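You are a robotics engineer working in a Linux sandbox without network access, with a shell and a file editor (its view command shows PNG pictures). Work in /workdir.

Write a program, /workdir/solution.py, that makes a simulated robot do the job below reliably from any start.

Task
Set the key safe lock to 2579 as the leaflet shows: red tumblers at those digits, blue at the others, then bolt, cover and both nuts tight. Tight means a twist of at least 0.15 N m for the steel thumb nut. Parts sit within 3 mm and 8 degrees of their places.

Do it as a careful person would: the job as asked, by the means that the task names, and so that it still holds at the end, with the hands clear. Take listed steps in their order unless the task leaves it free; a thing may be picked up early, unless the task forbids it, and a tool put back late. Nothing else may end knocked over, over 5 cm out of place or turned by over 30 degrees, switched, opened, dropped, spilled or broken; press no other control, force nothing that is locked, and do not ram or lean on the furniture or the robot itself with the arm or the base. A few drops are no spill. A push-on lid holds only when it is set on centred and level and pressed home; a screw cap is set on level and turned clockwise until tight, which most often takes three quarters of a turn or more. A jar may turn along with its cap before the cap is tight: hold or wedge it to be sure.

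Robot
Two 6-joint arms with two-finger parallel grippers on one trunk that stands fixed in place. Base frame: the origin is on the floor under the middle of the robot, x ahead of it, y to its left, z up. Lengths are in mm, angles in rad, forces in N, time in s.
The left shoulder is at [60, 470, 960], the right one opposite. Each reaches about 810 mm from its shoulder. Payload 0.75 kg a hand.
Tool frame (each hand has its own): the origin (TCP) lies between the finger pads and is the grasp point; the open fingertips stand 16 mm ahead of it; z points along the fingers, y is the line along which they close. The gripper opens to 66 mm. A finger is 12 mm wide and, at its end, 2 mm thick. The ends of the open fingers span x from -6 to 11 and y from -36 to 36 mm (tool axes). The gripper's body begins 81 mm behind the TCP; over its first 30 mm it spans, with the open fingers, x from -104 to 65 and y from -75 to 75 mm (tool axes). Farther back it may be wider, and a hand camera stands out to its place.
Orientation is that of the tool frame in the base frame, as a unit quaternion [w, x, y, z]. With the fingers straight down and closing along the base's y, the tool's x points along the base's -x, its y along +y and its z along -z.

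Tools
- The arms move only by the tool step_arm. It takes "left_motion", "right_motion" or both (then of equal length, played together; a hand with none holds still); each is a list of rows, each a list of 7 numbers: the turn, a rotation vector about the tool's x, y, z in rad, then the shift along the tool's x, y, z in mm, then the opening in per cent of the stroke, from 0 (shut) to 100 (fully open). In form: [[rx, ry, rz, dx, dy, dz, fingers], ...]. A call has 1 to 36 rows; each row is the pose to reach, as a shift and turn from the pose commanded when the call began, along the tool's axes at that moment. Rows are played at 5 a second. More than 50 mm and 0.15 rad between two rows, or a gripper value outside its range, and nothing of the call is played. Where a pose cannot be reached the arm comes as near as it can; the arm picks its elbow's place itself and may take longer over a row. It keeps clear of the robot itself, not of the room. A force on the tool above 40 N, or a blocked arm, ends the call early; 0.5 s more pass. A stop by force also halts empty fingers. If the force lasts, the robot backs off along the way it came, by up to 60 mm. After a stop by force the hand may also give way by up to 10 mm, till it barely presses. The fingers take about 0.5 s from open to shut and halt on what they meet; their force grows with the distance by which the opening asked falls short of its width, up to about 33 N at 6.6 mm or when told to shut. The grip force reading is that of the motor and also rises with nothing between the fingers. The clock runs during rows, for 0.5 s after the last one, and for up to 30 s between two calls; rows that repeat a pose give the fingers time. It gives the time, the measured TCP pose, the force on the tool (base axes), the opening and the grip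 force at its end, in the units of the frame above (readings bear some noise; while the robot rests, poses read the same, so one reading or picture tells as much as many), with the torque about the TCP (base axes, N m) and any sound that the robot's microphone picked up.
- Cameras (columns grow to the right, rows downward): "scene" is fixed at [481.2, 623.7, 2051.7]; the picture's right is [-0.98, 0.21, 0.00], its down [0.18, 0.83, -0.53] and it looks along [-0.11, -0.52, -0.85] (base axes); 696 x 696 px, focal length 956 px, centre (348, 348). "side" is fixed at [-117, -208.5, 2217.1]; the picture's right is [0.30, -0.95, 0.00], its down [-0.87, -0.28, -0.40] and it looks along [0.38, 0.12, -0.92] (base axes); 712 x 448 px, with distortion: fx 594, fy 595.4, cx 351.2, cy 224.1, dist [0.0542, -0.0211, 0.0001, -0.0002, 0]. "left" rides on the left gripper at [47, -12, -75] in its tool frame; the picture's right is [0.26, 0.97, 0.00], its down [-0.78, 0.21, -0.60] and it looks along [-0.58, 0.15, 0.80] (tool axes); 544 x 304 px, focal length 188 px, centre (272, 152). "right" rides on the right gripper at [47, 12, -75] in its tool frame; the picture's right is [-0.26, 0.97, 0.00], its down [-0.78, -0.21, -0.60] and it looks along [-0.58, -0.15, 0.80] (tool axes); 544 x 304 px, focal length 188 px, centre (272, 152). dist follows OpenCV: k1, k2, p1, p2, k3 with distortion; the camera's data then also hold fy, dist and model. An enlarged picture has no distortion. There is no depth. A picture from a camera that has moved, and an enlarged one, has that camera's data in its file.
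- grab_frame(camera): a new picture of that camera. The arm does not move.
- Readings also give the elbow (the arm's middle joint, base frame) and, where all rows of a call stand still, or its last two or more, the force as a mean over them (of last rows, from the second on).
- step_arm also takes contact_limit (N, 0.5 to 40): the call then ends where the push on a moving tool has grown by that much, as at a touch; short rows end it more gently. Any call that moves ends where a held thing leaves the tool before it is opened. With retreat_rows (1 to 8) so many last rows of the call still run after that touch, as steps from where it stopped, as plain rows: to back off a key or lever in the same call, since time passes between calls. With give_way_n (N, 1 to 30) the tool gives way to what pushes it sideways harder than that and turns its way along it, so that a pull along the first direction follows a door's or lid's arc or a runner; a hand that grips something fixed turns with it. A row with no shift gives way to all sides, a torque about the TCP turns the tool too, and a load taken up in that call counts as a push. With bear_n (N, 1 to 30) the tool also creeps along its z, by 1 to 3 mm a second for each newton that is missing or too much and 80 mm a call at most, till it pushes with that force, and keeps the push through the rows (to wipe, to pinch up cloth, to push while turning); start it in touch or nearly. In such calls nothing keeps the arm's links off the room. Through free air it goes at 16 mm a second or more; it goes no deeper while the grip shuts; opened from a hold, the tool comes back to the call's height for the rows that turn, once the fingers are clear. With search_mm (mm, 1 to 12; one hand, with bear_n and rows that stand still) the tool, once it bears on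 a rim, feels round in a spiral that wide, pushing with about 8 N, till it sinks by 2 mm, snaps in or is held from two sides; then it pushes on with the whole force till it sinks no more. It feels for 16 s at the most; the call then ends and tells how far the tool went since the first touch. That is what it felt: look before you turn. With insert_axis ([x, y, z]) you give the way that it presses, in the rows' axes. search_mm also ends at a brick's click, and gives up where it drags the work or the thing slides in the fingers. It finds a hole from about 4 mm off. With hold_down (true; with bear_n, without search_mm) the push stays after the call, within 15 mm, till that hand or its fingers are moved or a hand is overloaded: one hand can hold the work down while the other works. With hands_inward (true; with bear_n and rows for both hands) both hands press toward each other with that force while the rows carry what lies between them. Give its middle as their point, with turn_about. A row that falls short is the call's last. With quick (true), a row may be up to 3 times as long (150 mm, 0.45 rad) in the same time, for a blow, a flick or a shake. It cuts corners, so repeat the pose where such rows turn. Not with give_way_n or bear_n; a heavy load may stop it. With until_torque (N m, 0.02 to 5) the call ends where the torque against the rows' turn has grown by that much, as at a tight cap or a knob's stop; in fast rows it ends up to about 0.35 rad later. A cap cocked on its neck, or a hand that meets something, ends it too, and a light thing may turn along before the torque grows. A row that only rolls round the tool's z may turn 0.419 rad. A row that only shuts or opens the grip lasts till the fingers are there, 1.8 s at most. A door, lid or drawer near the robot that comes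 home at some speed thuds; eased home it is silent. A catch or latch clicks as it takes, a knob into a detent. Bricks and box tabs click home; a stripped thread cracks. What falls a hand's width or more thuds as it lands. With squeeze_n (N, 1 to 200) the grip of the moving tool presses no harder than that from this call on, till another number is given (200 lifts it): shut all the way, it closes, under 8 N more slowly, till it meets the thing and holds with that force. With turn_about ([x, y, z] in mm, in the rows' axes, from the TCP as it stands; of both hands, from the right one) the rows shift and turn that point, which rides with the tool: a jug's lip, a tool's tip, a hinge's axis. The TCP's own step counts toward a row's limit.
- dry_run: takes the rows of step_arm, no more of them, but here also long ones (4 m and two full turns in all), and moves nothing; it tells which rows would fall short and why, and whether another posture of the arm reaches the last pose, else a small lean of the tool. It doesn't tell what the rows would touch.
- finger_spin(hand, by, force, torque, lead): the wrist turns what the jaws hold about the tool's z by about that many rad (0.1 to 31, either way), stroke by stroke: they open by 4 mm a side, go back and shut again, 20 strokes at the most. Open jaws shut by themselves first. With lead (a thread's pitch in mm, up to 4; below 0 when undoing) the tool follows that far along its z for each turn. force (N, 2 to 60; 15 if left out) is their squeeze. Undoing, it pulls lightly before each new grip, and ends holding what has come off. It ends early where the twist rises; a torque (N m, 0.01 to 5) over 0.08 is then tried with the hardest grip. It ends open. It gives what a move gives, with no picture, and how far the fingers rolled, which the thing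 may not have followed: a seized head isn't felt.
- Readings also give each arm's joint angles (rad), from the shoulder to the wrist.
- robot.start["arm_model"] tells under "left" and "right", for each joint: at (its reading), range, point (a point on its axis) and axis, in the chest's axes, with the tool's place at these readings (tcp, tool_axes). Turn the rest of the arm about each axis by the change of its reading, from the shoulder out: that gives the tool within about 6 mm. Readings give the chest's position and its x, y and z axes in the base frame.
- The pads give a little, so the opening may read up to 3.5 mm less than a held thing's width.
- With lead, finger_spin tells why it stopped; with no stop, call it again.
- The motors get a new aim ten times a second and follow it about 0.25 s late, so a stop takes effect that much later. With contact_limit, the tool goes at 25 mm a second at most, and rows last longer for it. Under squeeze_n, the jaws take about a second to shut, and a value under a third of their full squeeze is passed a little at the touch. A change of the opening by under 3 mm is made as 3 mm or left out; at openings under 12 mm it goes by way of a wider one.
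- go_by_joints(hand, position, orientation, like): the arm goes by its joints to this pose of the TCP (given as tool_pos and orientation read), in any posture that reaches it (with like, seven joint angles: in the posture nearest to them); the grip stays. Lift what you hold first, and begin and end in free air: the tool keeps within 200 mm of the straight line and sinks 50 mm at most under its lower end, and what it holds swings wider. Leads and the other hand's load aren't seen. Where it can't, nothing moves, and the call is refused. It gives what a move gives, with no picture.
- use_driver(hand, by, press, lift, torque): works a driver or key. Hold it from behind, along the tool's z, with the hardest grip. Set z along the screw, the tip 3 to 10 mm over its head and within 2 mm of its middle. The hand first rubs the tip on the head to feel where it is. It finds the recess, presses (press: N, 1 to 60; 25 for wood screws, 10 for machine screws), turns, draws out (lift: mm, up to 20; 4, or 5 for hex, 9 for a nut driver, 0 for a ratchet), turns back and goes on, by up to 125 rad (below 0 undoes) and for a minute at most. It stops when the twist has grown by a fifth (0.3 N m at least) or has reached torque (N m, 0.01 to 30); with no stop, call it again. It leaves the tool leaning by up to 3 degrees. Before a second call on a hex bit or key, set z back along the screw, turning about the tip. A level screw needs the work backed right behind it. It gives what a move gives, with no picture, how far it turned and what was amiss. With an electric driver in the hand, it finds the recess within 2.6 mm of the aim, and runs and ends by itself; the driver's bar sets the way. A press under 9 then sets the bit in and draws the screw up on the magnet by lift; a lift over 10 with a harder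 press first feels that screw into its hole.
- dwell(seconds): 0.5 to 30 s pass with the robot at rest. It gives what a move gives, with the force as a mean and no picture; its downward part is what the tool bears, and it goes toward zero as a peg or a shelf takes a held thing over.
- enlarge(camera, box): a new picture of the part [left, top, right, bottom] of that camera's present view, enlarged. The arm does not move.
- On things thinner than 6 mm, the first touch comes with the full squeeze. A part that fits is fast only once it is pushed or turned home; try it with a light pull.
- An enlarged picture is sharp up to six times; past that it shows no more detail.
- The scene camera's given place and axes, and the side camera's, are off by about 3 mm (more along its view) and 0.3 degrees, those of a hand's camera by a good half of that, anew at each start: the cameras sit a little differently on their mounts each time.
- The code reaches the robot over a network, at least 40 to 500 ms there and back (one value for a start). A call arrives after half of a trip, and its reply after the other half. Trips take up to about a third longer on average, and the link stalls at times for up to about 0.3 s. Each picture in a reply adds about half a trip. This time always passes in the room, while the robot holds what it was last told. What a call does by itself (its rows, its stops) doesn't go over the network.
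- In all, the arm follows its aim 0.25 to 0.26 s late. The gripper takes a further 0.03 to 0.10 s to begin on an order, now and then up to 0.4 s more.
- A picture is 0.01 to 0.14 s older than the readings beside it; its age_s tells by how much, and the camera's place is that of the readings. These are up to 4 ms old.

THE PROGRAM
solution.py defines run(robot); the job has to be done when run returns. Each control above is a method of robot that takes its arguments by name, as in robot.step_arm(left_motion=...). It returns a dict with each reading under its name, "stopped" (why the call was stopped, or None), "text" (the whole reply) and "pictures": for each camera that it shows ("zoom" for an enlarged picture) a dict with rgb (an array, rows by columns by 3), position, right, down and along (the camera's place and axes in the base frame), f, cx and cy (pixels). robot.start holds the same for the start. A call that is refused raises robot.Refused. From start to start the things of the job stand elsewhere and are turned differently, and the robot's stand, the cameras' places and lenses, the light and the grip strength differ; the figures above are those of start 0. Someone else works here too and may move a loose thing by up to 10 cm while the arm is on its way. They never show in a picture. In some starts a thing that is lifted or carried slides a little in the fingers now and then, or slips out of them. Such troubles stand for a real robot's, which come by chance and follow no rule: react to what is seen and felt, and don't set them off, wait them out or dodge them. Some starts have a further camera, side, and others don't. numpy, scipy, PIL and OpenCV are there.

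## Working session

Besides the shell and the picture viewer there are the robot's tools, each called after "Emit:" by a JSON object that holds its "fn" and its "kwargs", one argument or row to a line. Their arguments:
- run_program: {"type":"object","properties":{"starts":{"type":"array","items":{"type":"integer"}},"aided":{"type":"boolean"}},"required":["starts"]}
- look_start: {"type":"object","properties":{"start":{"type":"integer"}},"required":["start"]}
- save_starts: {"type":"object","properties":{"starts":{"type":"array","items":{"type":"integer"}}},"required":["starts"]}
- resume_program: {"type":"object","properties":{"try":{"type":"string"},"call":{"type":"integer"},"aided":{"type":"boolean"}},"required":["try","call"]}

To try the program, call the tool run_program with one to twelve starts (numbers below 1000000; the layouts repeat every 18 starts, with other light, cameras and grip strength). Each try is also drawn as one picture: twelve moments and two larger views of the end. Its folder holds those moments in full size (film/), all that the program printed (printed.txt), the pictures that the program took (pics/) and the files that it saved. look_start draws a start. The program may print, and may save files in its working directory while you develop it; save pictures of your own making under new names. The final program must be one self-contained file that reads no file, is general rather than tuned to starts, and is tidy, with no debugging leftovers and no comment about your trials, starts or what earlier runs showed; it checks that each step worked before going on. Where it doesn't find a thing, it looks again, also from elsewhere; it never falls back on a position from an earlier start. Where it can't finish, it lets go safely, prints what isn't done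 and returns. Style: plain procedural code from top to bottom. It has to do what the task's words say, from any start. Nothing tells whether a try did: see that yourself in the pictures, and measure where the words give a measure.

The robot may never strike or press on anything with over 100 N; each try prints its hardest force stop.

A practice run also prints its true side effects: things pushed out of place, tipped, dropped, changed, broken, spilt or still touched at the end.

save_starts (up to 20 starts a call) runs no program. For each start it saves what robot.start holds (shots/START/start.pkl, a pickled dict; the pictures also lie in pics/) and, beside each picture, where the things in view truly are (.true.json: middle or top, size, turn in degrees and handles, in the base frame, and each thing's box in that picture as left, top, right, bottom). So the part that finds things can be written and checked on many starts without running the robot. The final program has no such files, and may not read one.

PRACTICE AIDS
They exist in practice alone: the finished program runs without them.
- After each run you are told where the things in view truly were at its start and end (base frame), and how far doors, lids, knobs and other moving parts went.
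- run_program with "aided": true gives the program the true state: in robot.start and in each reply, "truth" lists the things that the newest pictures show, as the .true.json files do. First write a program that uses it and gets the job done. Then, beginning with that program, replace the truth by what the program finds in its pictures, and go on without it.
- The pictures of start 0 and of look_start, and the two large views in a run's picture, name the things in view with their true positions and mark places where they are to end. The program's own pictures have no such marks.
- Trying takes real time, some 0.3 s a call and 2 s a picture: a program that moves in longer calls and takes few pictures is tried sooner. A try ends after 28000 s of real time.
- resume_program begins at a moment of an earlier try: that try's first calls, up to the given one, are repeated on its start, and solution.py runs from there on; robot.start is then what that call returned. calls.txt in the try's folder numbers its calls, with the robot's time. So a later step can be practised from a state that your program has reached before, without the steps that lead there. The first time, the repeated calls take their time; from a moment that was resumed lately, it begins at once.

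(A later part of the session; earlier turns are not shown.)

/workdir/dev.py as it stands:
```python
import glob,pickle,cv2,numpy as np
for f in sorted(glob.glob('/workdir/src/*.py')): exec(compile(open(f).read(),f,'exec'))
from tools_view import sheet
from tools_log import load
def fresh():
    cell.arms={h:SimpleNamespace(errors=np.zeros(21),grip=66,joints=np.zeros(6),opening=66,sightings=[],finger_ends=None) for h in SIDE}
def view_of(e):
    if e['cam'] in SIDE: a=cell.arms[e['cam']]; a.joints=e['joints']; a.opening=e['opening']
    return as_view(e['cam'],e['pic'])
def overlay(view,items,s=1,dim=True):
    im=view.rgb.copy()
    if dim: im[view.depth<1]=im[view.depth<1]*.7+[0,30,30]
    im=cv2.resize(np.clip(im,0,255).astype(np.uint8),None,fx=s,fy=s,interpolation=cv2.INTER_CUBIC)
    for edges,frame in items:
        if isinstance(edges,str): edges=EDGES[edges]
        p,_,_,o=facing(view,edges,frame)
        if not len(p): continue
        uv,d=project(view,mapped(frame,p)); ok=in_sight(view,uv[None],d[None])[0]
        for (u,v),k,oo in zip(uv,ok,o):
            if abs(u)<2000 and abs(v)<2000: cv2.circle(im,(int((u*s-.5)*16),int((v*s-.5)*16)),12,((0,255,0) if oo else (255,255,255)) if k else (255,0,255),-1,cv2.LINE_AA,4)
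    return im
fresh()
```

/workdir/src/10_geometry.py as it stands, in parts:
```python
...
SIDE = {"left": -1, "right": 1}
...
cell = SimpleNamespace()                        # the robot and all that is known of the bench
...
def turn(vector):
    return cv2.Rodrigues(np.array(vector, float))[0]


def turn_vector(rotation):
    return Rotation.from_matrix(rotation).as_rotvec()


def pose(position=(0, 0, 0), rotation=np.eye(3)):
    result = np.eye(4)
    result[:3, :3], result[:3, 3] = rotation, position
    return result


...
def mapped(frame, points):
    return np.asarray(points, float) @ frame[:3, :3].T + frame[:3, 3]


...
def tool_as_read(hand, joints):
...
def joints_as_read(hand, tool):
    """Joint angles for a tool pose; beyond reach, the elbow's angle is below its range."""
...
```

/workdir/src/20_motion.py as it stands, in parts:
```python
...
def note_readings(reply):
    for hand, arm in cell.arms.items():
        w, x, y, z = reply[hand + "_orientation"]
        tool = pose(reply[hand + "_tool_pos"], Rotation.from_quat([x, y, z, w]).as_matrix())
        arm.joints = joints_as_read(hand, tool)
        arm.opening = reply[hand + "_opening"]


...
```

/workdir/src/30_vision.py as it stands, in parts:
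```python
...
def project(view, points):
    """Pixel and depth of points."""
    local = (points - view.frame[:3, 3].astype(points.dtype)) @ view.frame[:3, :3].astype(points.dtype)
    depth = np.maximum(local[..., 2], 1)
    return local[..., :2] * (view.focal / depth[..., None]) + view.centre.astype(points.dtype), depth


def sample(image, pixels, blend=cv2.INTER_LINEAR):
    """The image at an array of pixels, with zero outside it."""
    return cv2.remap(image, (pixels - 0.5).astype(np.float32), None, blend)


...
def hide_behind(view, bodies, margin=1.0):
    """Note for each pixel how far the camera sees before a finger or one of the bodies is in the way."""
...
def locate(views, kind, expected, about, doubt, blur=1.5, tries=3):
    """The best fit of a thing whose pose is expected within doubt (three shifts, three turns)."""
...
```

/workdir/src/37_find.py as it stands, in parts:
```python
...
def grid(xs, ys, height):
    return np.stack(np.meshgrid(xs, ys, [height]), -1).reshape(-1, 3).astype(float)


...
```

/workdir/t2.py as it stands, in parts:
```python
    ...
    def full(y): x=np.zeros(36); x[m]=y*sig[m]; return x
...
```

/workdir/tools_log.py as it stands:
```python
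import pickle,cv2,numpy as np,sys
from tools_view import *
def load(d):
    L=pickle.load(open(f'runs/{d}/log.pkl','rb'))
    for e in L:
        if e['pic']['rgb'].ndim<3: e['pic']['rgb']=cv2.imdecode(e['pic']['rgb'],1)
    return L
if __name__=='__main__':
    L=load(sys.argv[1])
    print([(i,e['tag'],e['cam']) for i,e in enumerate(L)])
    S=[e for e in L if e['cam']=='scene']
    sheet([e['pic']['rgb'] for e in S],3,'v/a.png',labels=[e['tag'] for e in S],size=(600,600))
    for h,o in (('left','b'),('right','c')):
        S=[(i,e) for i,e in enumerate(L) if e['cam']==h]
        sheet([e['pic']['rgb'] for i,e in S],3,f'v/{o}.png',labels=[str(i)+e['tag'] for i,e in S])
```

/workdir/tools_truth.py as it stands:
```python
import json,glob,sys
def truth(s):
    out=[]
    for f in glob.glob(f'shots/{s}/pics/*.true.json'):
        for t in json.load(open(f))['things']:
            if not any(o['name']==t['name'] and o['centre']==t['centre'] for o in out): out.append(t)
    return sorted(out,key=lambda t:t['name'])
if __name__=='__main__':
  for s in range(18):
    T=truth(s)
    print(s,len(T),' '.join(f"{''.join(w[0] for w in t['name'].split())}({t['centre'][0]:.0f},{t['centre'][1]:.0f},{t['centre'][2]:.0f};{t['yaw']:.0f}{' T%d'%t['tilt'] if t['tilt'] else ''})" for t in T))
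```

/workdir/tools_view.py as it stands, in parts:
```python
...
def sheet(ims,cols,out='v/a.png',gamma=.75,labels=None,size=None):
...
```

```bash
cd /workdir; cat exp/e3.py; python - <<'E'
import pickle,numpy as np
L=pickle.load(open('runs/006_start1/log.pkl','rb'))
print(type(L),len(L)); print(L[0] if not isinstance(L,dict) else L.keys())
E
```

```text
def playq(h,Q,tag):
    p0,R0=S.cmd[h]
    rows=[]
    for q in Q:
        p,R=fk(h,q); rows.append(list(map(float,vr(R0.T@R)))+list(map(float,R0.T@(p-p0)))+[S.open[h]])
    play(h,rows,tag)
def run(robot):
    init(robot)
    h='right'
    goq('left',ik('left',[300,470,1150],down()))
    sc=robot.start['pictures']['scene']
    P=np.array([300,-150,1100.])
    v=sc['position']-P; v/=np.linalg.norm(v)
    z=np.array([0,0,-1.]); z-=v*(z@v); z/=np.linalg.norm(z)
    for name,R in (('y',np.stack([np.cross(v,z),v,z],1)),('x',np.stack([v,np.cross(z,v),z],1)),('-x',np.stack([-v,np.cross(z,-v),z],1))):
        q=ik(h,P,R); print(name,q)
        if q is None or np.any(q<LO) or np.any(q>HI): continue
        goq(h,q,hold=2,fing=100 if name!='-x' else 20)
        p,R=pose(h)
        zoom_on('scene',sc,[p+R@np.array([a,b,c]) for a in(-130,90) for b in(-90,90) for c in(-220,25)],margin=0,tag='hand'+name)
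        zoom_on('scene',sc,[p+R@np.array([a,b,c]) for a in(-40,40) for b in(-50,50) for c in(-90,25)],margin=0,tag='fing'+name)
    q0=ik(h,[360,-60,1000],down())
    goq(h,q0,hold=2,fing=20)
    for k in range(8): playq(h,[q0],'noop')
    for j in (0,2,3,4):
        for k in list(range(1,15))+list(range(13,-1,-1)):
            q=q0.copy(); q[j]+=k*(.001 if j==0 else .002)
            playq(h,[q],f'j{j}')
    rng=np.random.default_rng(0)
    amp=np.array([8,0,14,12,14,12])*1e-3
    for mode in ('none','d1','d2','d1big','ramp'):
        for k in range(10):
            q=q0+rng.uniform(-1,1,6)*np.array([6,0,10,10,10,10])*1e-3
            if mode=='none': Q=[q]
            if mode=='d1': Q=[q+amp*(-1)**i*(1-i/8) for i in range(9)]
            if mode=='d1big': Q=[q+2*amp*(-1)**i*(1-i/12) for i in range(13)]
            if mode=='d2': Q=[q+amp*(-1)**(i//2)*(1-(i//2)/6) for i in range(13)]
            if mode=='ramp': Q=[q-2*amp]*2+[q-2*amp*(1-i/4) for i in range(1,5)]
            playq(h,Q,mode)
    save()
<class 'list'> 182
{'kind': 'move', 'tag': '', 'h': 'left', 'cmd': (array([ 300.,  470., 1150.]), array([[-1.00000000e+00,  3.29746557e-20, -1.09236481e-16],
       [ 3.97040464e-20,  1.00000000e+00, -8.52024210e-20],
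       [ 1.08665134e-16, -1.02498286e-18, -1.00000000e+00]])), 'r': {'stopped': None, 'text': "time: 4.1\nleft_tool_pos: [303.4, 472.2, 1144.8]\nleft_orientation: [-0.009, 0.001, 1.0, -0.01]\nleft_wrist_force: [9.7, -0.5, 8.9]\nleft_wrist_torque: [0.1, 0.42, 0.08]\nleft_opening: 66.0\nleft_grasp_force: 0.1\nleft_joint angles: [-0.024, -0.333, 0.0, 1.63, 0.019, 1.864, -0.021]\nleft_elbow: [18.2, 469.0, 1263.1]\nright_tool_pos: [297.1, -194.1, 1122.5]\nright_orientation: [-0.003, 0.0, 1.0, -0.004]\nright_wrist_force: [1.1, 1.5, 2.3]\nright_wrist_torque: [-0.08, 0.16, 0.02]\nright_opening: 66.0\nright_grasp_force: 0.0\nright_joint angles: [0.862, 0.045, 0.0, 1.306, -0.002, 1.801, 0.86]\nright_elbow: [107.8, -414.1, 1257.1]\nleft joints allow a turn about the tool's z of: [2.967, -2.967]\nchest position: [-0.1, 0.1, 960.2]\nchest axes: [[1.0, 0.0, 0.0], [0.0, 1.0, 0.0], [0.0, 0.0, 1.0]]", 'time': 4.1, 'left_tool_pos': [303.4, 472.2, 1144.8], 'left_orientation': [-0.009, 0.001, 1.0, -0.01], 'left_wrist_force': [9.7, -0.5, 8.9], 'left_wrist_torque': [0.1, 0.42, 0.08], 'left_opening': 66.0, 'left_grasp_force': 0.1, 'left_joint angles': [-0.024, -0.333, 0.0, 1.63, 0.019, 1.864, -0.021], 'left_elbow': [18.2, 469.0, 1263.1], 'right_tool_pos': [297.1, -194.1, 1122.5], 'right_orientation': [-0.003, 0.0, 1.0, -0.004], 'right_wrist_force': [1.1, 1.5, 2.3], 'right_wrist_torque': [-0.08, 0.16, 0.02], 'right_opening': 66.0, 'right_grasp_force': 0.0, 'right_joint angles': [0.862, 0.045, 0.0, 1.306, -0.002, 1.801, 0.86], 'right_elbow': [107.8, -414.1, 1257.1], "left joints allow a turn about the tool's z of": [2.967, -2.967], 'chest position': [-0.1, 0.1, 960.2], 'chest axes': [[1.0, 0.0, 0.0], [0.0, 1.0, 0.0], [0.0, 0.0, 1.0]]}}
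```

```bash
cd /workdir; cat > t13.py <<'E'
from dev import *
np.set_printoptions(precision=1,suppress=True,linewidth=190)
L=pickle.load(open('runs/006_start1/log.pkl','rb'))
q0=joints_as_read('right',pose([360,-60,1000],np.diag([-1.,1,-1])))
from collections import defaultdict
G=defaultdict(list)
for e in L:
    if e['kind']!='move' or e['h']!='right' or not e['tag']: continue
    note_readings(e['r']); aim=joints_as_read('right',pose(*e['cmd']))
    G[e['tag']].append((aim-q0,cell.arms['right'].joints-q0,e['r']['right_wrist_force']))
for k,v in G.items():
    print(k)
    if k[0]=='j':
        j=int(k[1]); print(np.array([a[j] for a,b,f in v])*1e3); print(np.array([b[j] for a,b,f in v])*1e3)
    else:
        for a,b,f in v: print('   ',(a-b)*1e3,f)
E
python t13.py
```

```text
noop
    [ 0.7 -0.4  5.   4.4 -3.9 -1. ] [-12.9, -19.2, -8.3]
    [ 0.6 -0.8  6.1  4.4 -4.5 -1.1] [-11.3, -17.3, -6.6]
    [ 0.5 -1.2  7.1  4.4 -5.1 -1.3] [-11.3, -14.8, -7.0]
    [ 0.4 -1.7  8.1  4.4 -5.7 -1.4] [-10.5, -15.0, -6.1]
    [ 0.2 -2.   8.8  4.4 -6.  -1.5] [-8.9, -14.2, -4.7]
    [ 0.6 -3.3 10.9  4.4 -6.9 -1.1] [-9.1, -12.5, -4.3]
    [ 0.5 -3.6 11.5  4.4 -7.1 -1.2] [-9.2, -12.4, -4.0]
    [ 0.4 -4.  12.2  4.4 -7.4 -1.4] [-7.7, -11.9, -3.7]
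j0
[ 1.  2.  3.  4.  5.  6.  7.  8.  9. 10. 11. 12. 13. 14. 13. 12. 11. 10.  9.  8.  7.  6.  5.  4.  3.  2.  1.  0.]
[-0.4 -0.3  2.5  3.7  4.2  4.2  5.1  5.1  5.3  6.   8.1  8.7 12.7 14.5 15.2 15.2 15.2 15.2 14.5 11.  10.3  8.4  7.7  7.1  5.9  5.7  5.1  4.7]
j2
[ 2.  4.  6.  8. 10. 12. 14. 16. 18. 20. 22. 24. 26. 28. 26. 24. 22. 20. 18. 16. 14. 12. 10.  8.  6.  4.  2. -0.]
[ 3.7  3.7  3.9  4.   3.2  2.8  2.7  4.6  4.8  4.5 14.1 24.  21.7 21.3 20.7 20.7 21.8 17.9 19.3 20.6 20.   1.2  1.1  1.4  1.1  1.2  1.2  0.1]
j3
[ 2.  4.  6.  8. 10. 12. 14. 16. 18. 20. 22. 24. 26. 28. 26. 24. 22. 20. 18. 16. 14. 12. 10.  8.  6.  4.  2. -0.]
[-5.4 -1.  -1.5  2.9  2.9  2.9  6.9  6.9 11.3 11.3 16.9 16.9 18.6 21.4 21.4 21.4 20.9 20.9 20.9 20.9 10.9  9.7  9.7  9.7  9.7  0.9 -0.3 -0.3]
j4
[ 2.  4.  6.  8. 10. 12. 14. 16. 18. 20. 22. 24. 26. 28. 26. 24. 22. 20. 18. 16. 14. 12. 10.  8.  6.  4.  2.  0.]
[-0.1 12.2 13.2 13.5 12.9 12.  19.5 19.2 19.  22.  21.3 28.2 28.1 28.  28.1 28.9 29.8 30.  34.5 23.9 23.2 22.9 22.2 12.6 11.7 12.3 12.8  8.9]
none
    [-0.6 -8.5 -0.5  4.6 -3.4  2.9] [-7.1, -9.7, -6.6]
    [-1.  -9.   2.8  8.2  0.6 -6.3] [9.1, 12.2, 6.0]
    [  1.4 -11.5   9.7   0.9  -3.2   0.4] [2.5, 2.7, 0.3]
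    [-4.4 -9.5 -8.1  0.3 -2.6 -2.6] [-5.3, -7.9, -5.5]
    [  0.2 -10.1  -2.2   4.5   2.4  -2.4] [4.9, 4.9, 0.1]
    [  0.9 -10.6  -4.4   2.7  -3.   -5.2] [-7.8, -11.6, -8.1]
    [-0.6 -9.9 11.1 -1.8 -2.7 -3.9] [6.9, 11.0, 4.0]
    [ -0.5 -10.7   1.7   4.9  -8.1   0.7] [-6.3, -8.0, -5.9]
    [ -2.4 -10.5   9.5   2.2  -2.6  -5.9] [1.8, 3.6, 1.3]
    [  0.3 -10.6   2.3   6.3  -5.3  -0.7] [3.1, 3.8, 2.1]
d1
    [-3.3 -8.6  6.   2.5 -4.1 -2.6] [-4.1, -5.2, -2.6]
    [-2.1 -9.6  4.2  4.  -0.9  0.7] [2.2, 5.3, 1.8]
    [-1.  -9.7  4.1  3.5 -5.6 -0.1] [-6.9, -8.7, -4.5]
    [  0.2 -10.3   6.9   4.9  -4.5  -1.2] [3.6, 4.8, 3.3]
    [ -1.8  -9.9  14.    3.8 -11.1  -2.4] [5.4, 8.2, 5.2]
    [ -1.7 -10.6   6.7   3.1  -4.   -6. ] [9.1, 13.1, 6.1]
    [-1.8 -9.4  6.3  3.9 -6.3 -5.1] [-7.4, -8.6, -5.3]
    [ -1.  -10.1   5.7   5.5  -8.   -1.8] [1.5, 2.1, 0.9]
    [ -2.4 -10.5   9.7   5.7  -6.2   0.3] [-4.0, -6.6, -2.0]
    [ -1.1 -10.5   5.9   3.5  -3.3  -2.2] [4.3, 4.7, 1.5]
d2
    [-3.3 -8.4 -6.8  3.8 -0.7 -4.5] [-0.1, -0.9, -0.7]
    [-1.2 -7.2  3.7  7.  -4.  -0.1] [4.1, 5.8, 3.7]
    [-1.8 -7.8  8.7  3.4 -2.4 -0.7] [4.3, 6.3, 4.5]
    [  0.2 -13.   16.1   3.   -6.7   1.6] [-3.7, -4.0, -2.0]
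    [-1.8 -8.1 -2.7  2.9  4.8 -6.3] [7.4, 8.4, 3.4]
    [  0.8 -10.6  14.5   3.9 -11.3  -1.2] [-4.9, -6.4, -1.8]
    [  0.5 -10.7   8.3   4.6  -7.7   2.4] [7.9, 9.2, 4.9]
    [ 0.8 -8.9  8.3  5.7 -1.4  0.6] [8.1, 9.9, 6.1]
    [ -1.5 -10.5  14.7   6.4  -6.2  -2.6] [7.3, 9.5, 6.7]
    [ -0.8 -10.4  -6.6   1.8   1.4  -4.7] [-4.5, -6.1, -4.3]
d1big
    [ -0.6  -9.9 -10.    4.9   8.2  -3.5] [10.6, 15.0, 6.7]
    [-0.  -9.9 11.7  1.1 -9.5 -0.3] [-11.4, -14.3, -7.3]
    [-1.  -8.3 -2.   6.1  3.6 -1.7] [11.0, 13.6, 6.5]
    [-0.9 -7.9 -3.6  3.6  1.2 -4.2] [-5.6, -6.9, -5.2]
    [-0.7 -9.7  5.3  4.4 -4.1 -4.1] [0.0, -2.9, -1.9]
    [-2.5 -9.  14.5  4.3 -5.3 -4.7] [-1.6, -0.4, -1.0]
    [ -4.5 -10.    7.7   4.6  -3.9  -6.5] [-2.6, -3.4, -1.4]
    [ -3.6  -9.5  13.8   5.  -10.2  -3.1] [2.7, 3.1, 3.0]
    [-1.2 -9.1  7.   3.4 -2.8 -3.3] [4.3, 7.7, 2.9]
    [ 3.1 -9.4  3.6  1.3 -4.   1.4] [2.4, 2.6, 1.8]
ramp
    [ 4.6 -8.1  6.8  2.4  3.2  8.6] [7.1, 8.8, 3.2]
    [  0.4 -10.8  14.3   7.6   1.1   3.2] [7.4, 9.4, 4.5]
    [  1.9 -11.3  13.8   6.   -2.2   0.2] [1.7, 0.7, -0.3]
    [  2.7 -10.2  20.6   4.   -5.3   5.2] [5.3, 7.2, 4.1]
    [ -0.8 -10.2  10.4   8.3   0.7   1.7] [7.4, 9.4, 4.5]
    [ 1.  -9.9 13.6  5.7 -3.3 -0.2] [6.9, 9.7, 4.3]
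    [ 3.  -9.8 11.2  4.2  1.9  3.7] [8.4, 9.8, 4.5]
    [  2.5 -10.   18.9   5.7  -4.6   3. ] [6.3, 8.1, 4.1]
    [  1.6 -10.9  10.9   6.3   0.8  -3.9] [8.1, 10.6, 4.7]
    [ 1.5 -8.8  5.3  9.5  5.2  4.9] [7.7, 9.9, 4.6]
```

```bash
cd /workdir; cat > t14.py <<'E'
from dev import *
import matplotlib; matplotlib.use('Agg'); import matplotlib.pyplot as plt
L=pickle.load(open('runs/006_start1/log.pkl','rb'))
def jac(h,q):
    T=tool_as_read(h,q); J=[]
    for d in np.eye(6)*1e-5:
        U=tool_as_read(h,q+d); J.append(np.r_[(U[:3,3]-T[:3,3])/1000,turn_vector(U[:3,:3]@T[:3,:3].T)]/1e-5)
    return np.array(J)
D=[];Tq=[];tags=[]
for e in L:
    if e['kind']!='move' or e['h']!='right' or not e['tag']: continue
    note_readings(e['r']); aim=joints_as_read('right',pose(*e['cmd'])); q=cell.arms['right'].joints
    D.append(aim-q); Tq.append(-jac('right',q)@np.r_[e['r']['right_wrist_force'],e['r']['right_wrist_torque']]); tags.append(e['tag'])
D=np.array(D)*1e3;Tq=np.array(Tq)
fig,ax=plt.subplots(6,1,figsize=(17,13))
for j in range(6):
    ax[j].plot(D[:,j],'.-'); b=ax[j].twinx(); b.plot(Tq[:,j],'r.-'); ax[j].grid()
for i,t in enumerate(tags):
    if i==0 or t!=tags[i-1]: ax[0].text(i,3,t)
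plt.tight_layout(); plt.savefig('v/a.png',dpi=90)
E
python t14.py
```

```text
Traceback (most recent call last):
  File "/workdir/t14.py", line 2, in <module>
    import matplotlib; matplotlib.use('Agg'); import matplotlib.pyplot as plt
    ^^^^^^^^^^^^^^^^^
ModuleNotFoundError: No module named 'matplotlib'
```

View /workdir/v/a.png

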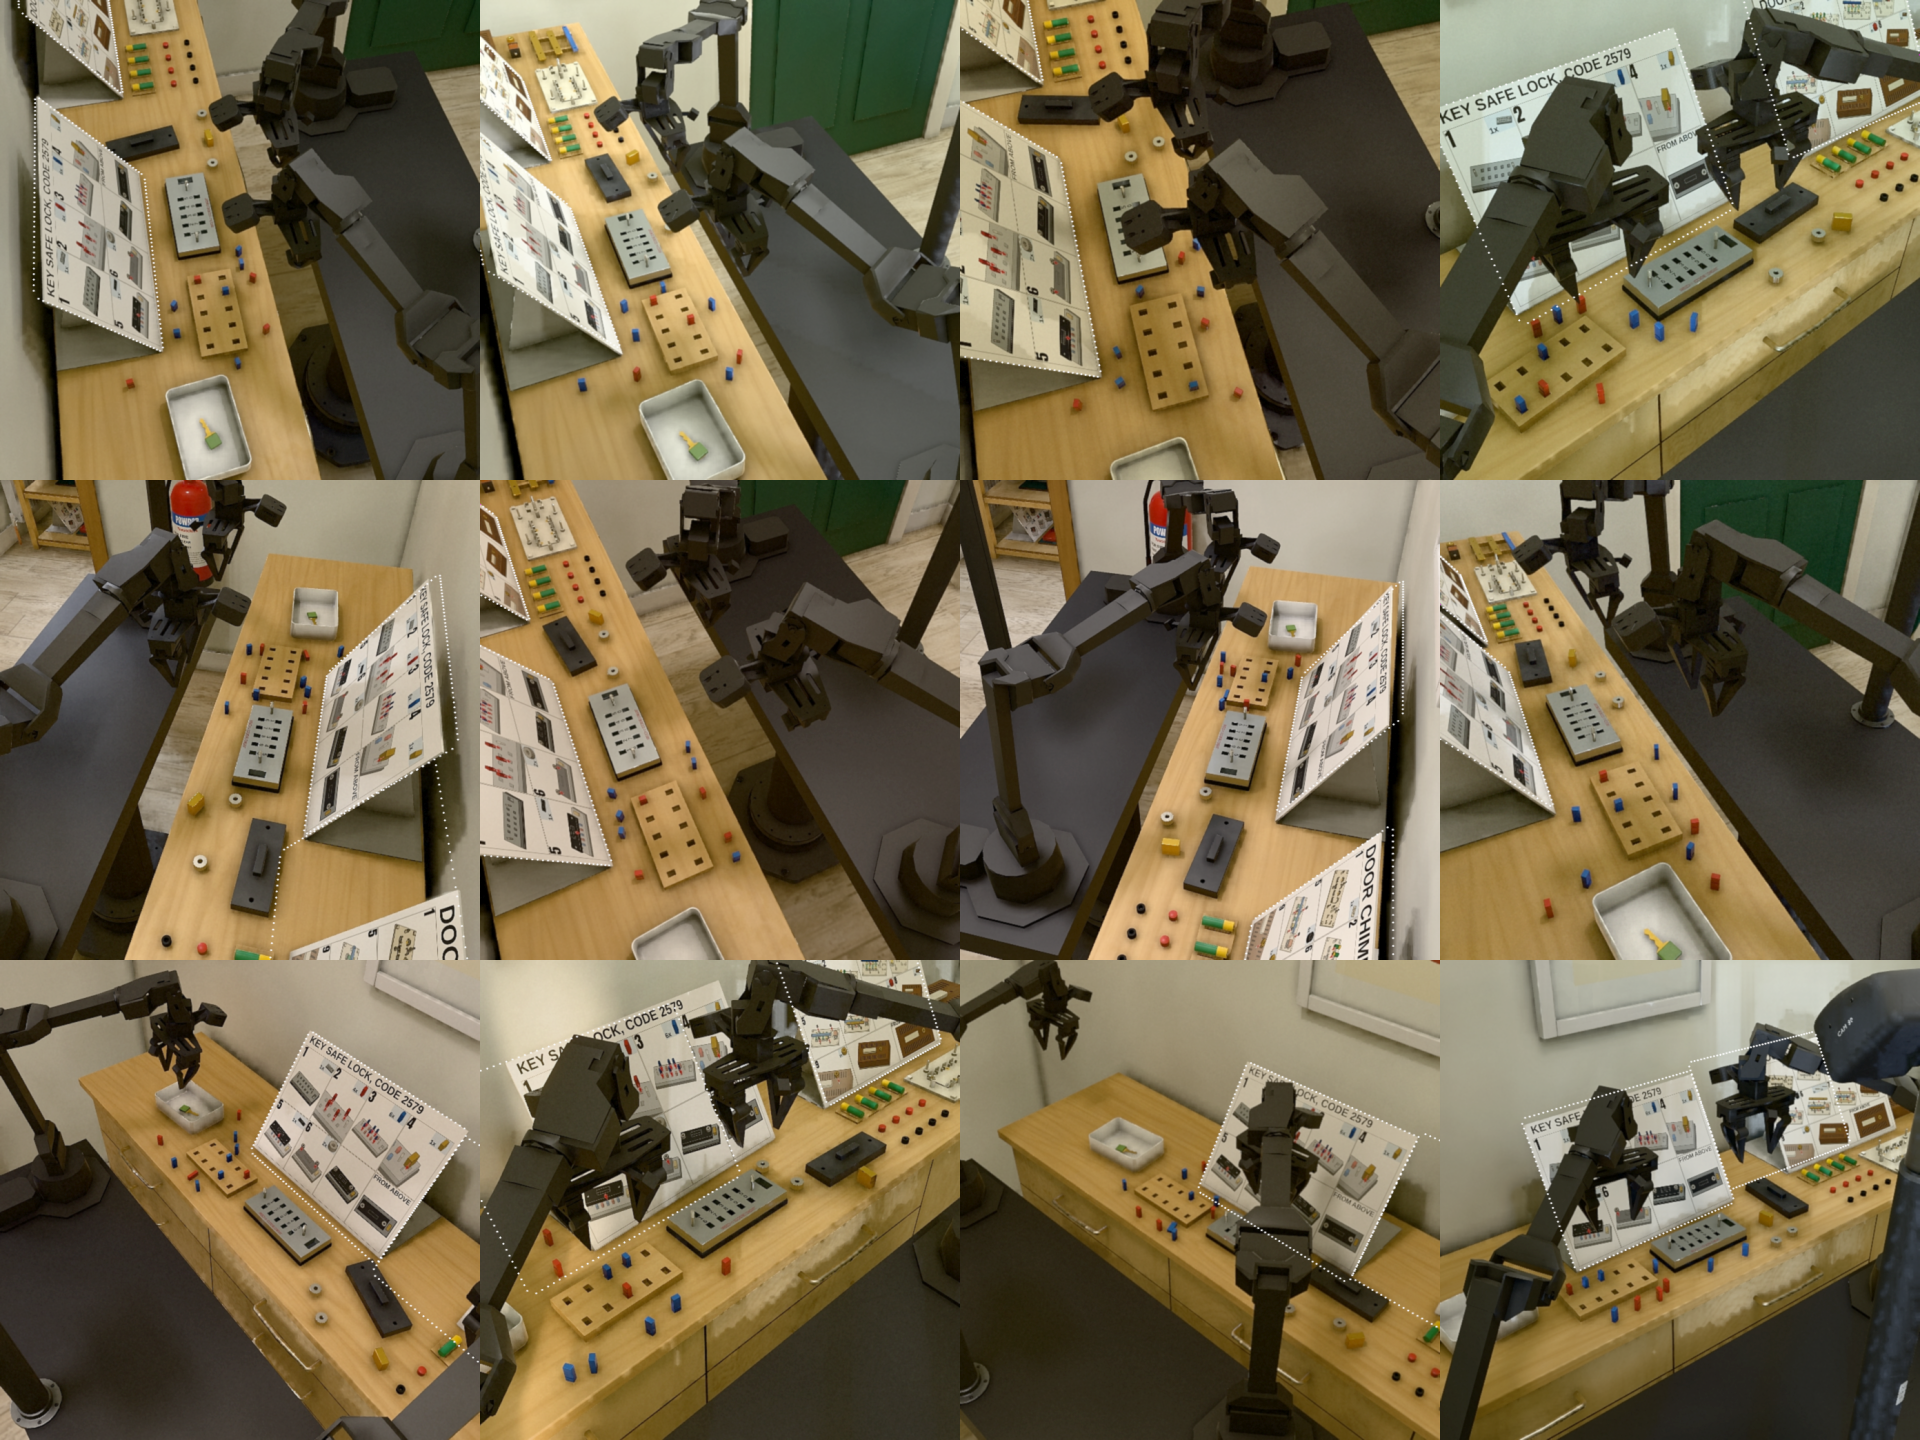

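```bash
cd /workdir; cat >> dev.py <<'E'
def plot(panels,out='v/a.png',W=1700,H=190,marks=None):
    im=np.full((H*len(panels),W,3),255,np.uint8)
    for k,series in enumerate(panels):
        cv2.line(im,(0,k*H+H//2),(W,k*H+H//2),(200,200,200)); cv2.line(im,(0,k*H),(W,k*H),(0,0,0))
        for i,(y,c) in enumerate(zip(series,[(200,0,0),(0,0,220),(0,150,0)])):
            y=np.array(y,float); m=np.abs(y).max()+1e-9
            P=np.c_[np.linspace(60,W-10,len(y)),k*H+H/2-y/m*(H/2-6)].astype(np.int32)
            cv2.polylines(im,[P],False,c,1,cv2.LINE_AA)
            for p in P: cv2.circle(im,tuple(p),2,c,-1)
            cv2.putText(im,'%.3g'%m,(2,k*H+15+15*i),0,.45,c,1,cv2.LINE_AA)
            for j,t in (marks or {}).items(): cv2.putText(im,t,(int(P[j,0]),k*H+H-4),0,.45,(0,0,0),1,cv2.LINE_AA)
    cv2.imwrite(out,im)
E
sed -i '/matplotlib/d;/^fig,ax/,$d' t14.py; cat >> t14.py <<'E'
plot([[D[:,j],Tq[:,j]] for j in range(6)],marks={i:t for i,t in enumerate(tags) if i==0 or t!=tags[i-1]})
E
python t14.py
```

```text
(no output)
```

View /workdir/v/a.png

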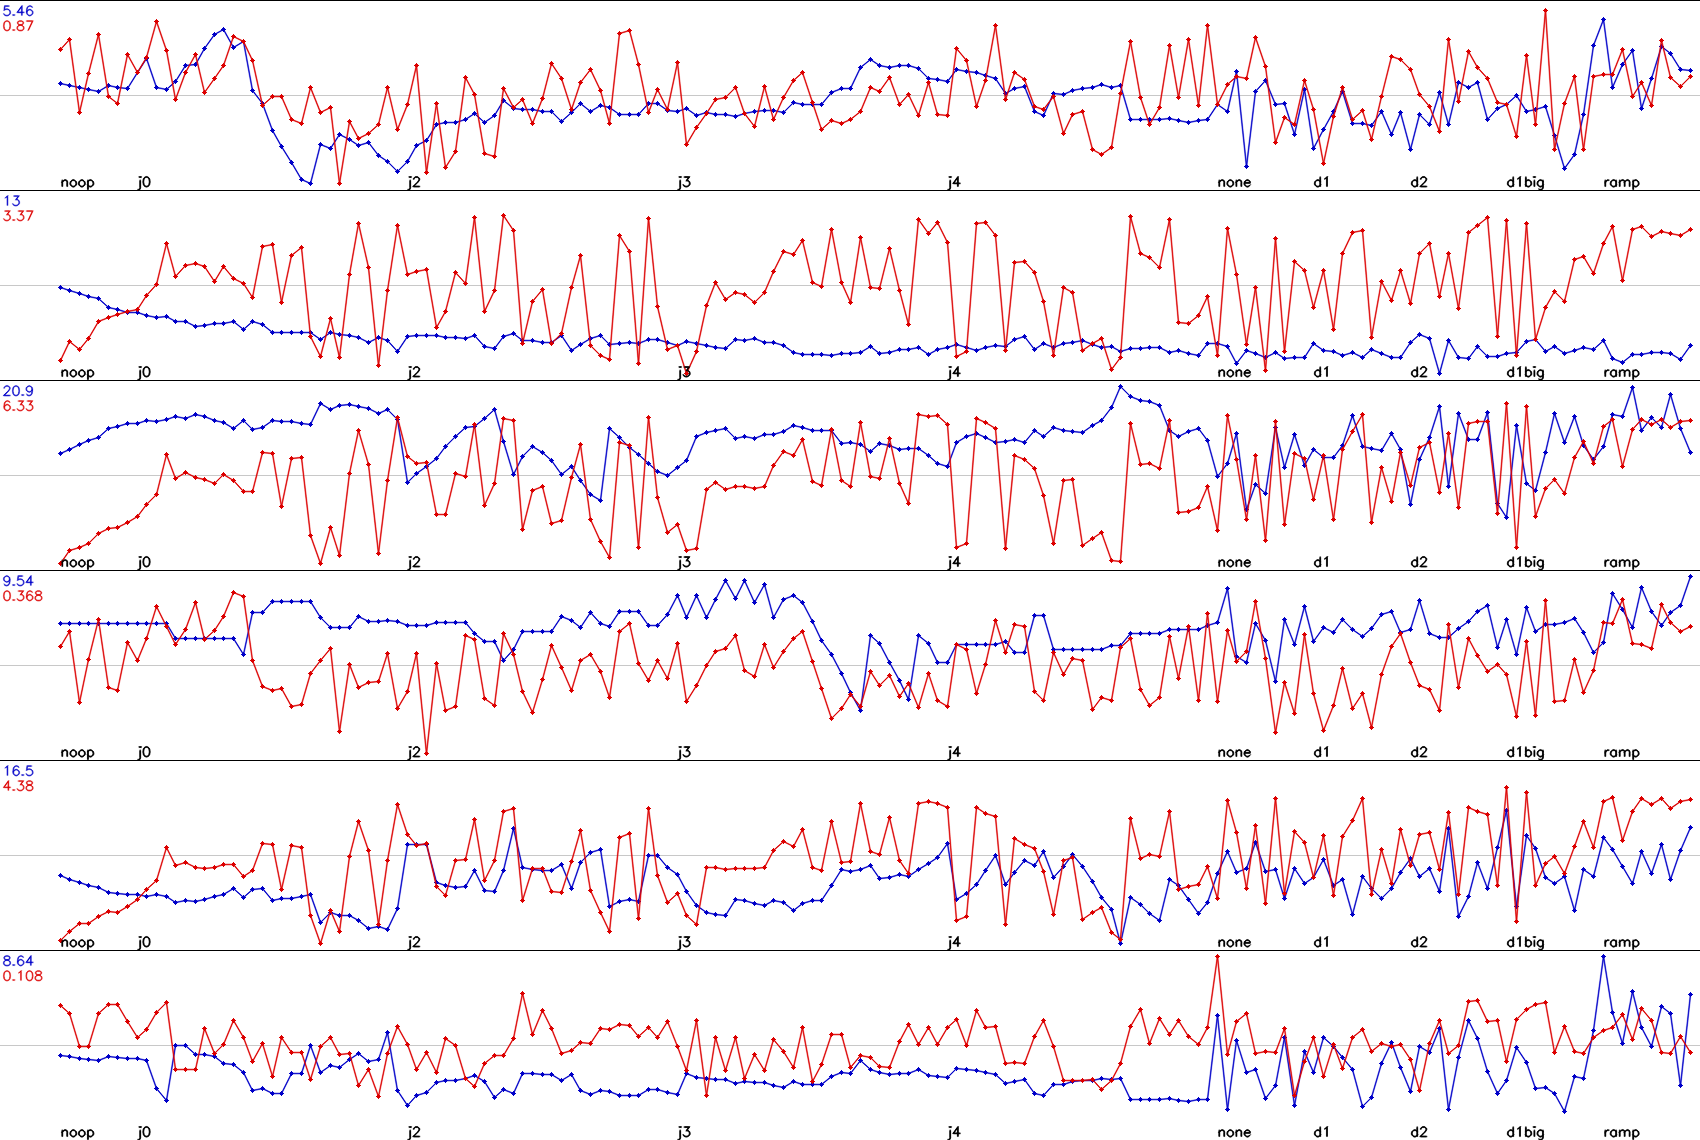

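```bash
cd /workdir; python - <<'E'
from tools_truth import truth
print([(s,t['name'],t['tilt'],t['centre'][2]) for s in range(18) for t in truth(s) if t['tilt']])
E
cat > t15.py <<'E'
from dev import *
from tools_view import rect
CAL=pickle.load(open('v/cal.pkl','rb'))
ims=[]
def rectv(v,F,z,hx,hy,s):
    P=np.stack(np.broadcast_arrays((hx-(np.arange(int(2*hx*s))+.5)/s)[:,None],(hy-(np.arange(int(2*hy*s))+.5)/s)[None],z),-1)
    im=sample(v.rgb,project(v,mapped(F,P))[0]).astype(np.uint8)
    return im
for run,D in (('008_start22',(423,-46)),('008_start26',(373,4))):
    L=load(run); fresh()
    for h in SIDE: cell.arms[h].errors=CAL[run][1][h]
    for e in L:
        if e['tag'] in('survey',) and e['cam']=='left':
            v=view_of(e)
            for z in(0,40):
                im=rectv(v,CAL[run][0]@pose([30,430,-26]),z,120,120,2)
                for k in range(0,480,40): im[k,::4]=0; im[::4,k]=0
                ims.append(im)
sheet(ims,4,'v/a.png',.8)
ims=[]
for run,D in (('008_start22',(423,-46)),('008_start26',(373,4))):
    L=load(run); fresh()
    for h in SIDE: cell.arms[h].errors=CAL[run][1][h]
    off=CAL[run][0][:3,3]-[*D,931]
    for e in L:
        if e['tag'].startswith('near'):
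            v=view_of(e); t=e['thing']; kind=t['name'].split()[0] if 'tumbler' in t['name'] else t['name'].split()[-1]
            c=np.array(t['centre'])+off-(Z*7 if kind=='cover' else 0)
            rest=np.eye(3) if not t['tilt'] else (ON_NARROW_FACE if t['centre'][2]>910 else ON_WIDE_FACE)
            F=pose(c,turn(Z*np.radians(t['yaw']-90))@rest); hide_behind(v,[])
            r=locate([v],kind,F,pose(c),[3,3,2,.01,.01,.1])
            print(kind,r.change.round(2),round(r.share,2)); ims.append(overlay(v,[(kind,r.frame)]))
sheet(ims,3,'v/b.png',.8)
E
python t15.py
```

```text
[(4, 'red tumbler', 90, 911.0), (6, 'blue tumbler', 90, 911.0), (8, 'red tumbler', 90, 911.0), (10, 'blue tumbler', 90, 909.0), (12, 'blue tumbler', 90, 909.0)]
red [-0.23 -0.03 -2.26  0.    0.   -0.  ] 0.93
red [ 0.35  0.36 -3.97  0.    0.   -0.01] 0.83
red [-0.21 -0.48 -3.66 -0.    0.   -0.06] 0.83
blue [-0.07 -0.27 -3.06 -0.    0.01 -0.01] 0.93
bolt [ 0.71 -0.04 -3.29 -0.    0.   -0.  ] 0.93
nut [ 0.92 -0.55  0.87 -0.    0.   -0.  ] 0.9
cover [ 2.05 -0.84 -0.28 -0.    0.01  0.  ] 0.77
red [-0.37  0.27 -1.99 -0.01 -0.    0.01] 0.9
red [-0.53  0.04 -2.89 -0.   -0.    0.01] 0.88
blue [-1.06  1.5  -3.24 -0.    0.01  0.04] 0.83
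red [-0.81  2.55 -4.9   0.01  0.01 -0.01] 0.96
bolt [ 0.6   0.06 -2.16  0.01  0.    0.01] 1.0
nut [ 0.42 -0.38 -0.61  0.01 -0.   -0.  ] 0.77
cover [ 3.3   1.87  2.68  0.01  0.01 -0.01] 0.78
```

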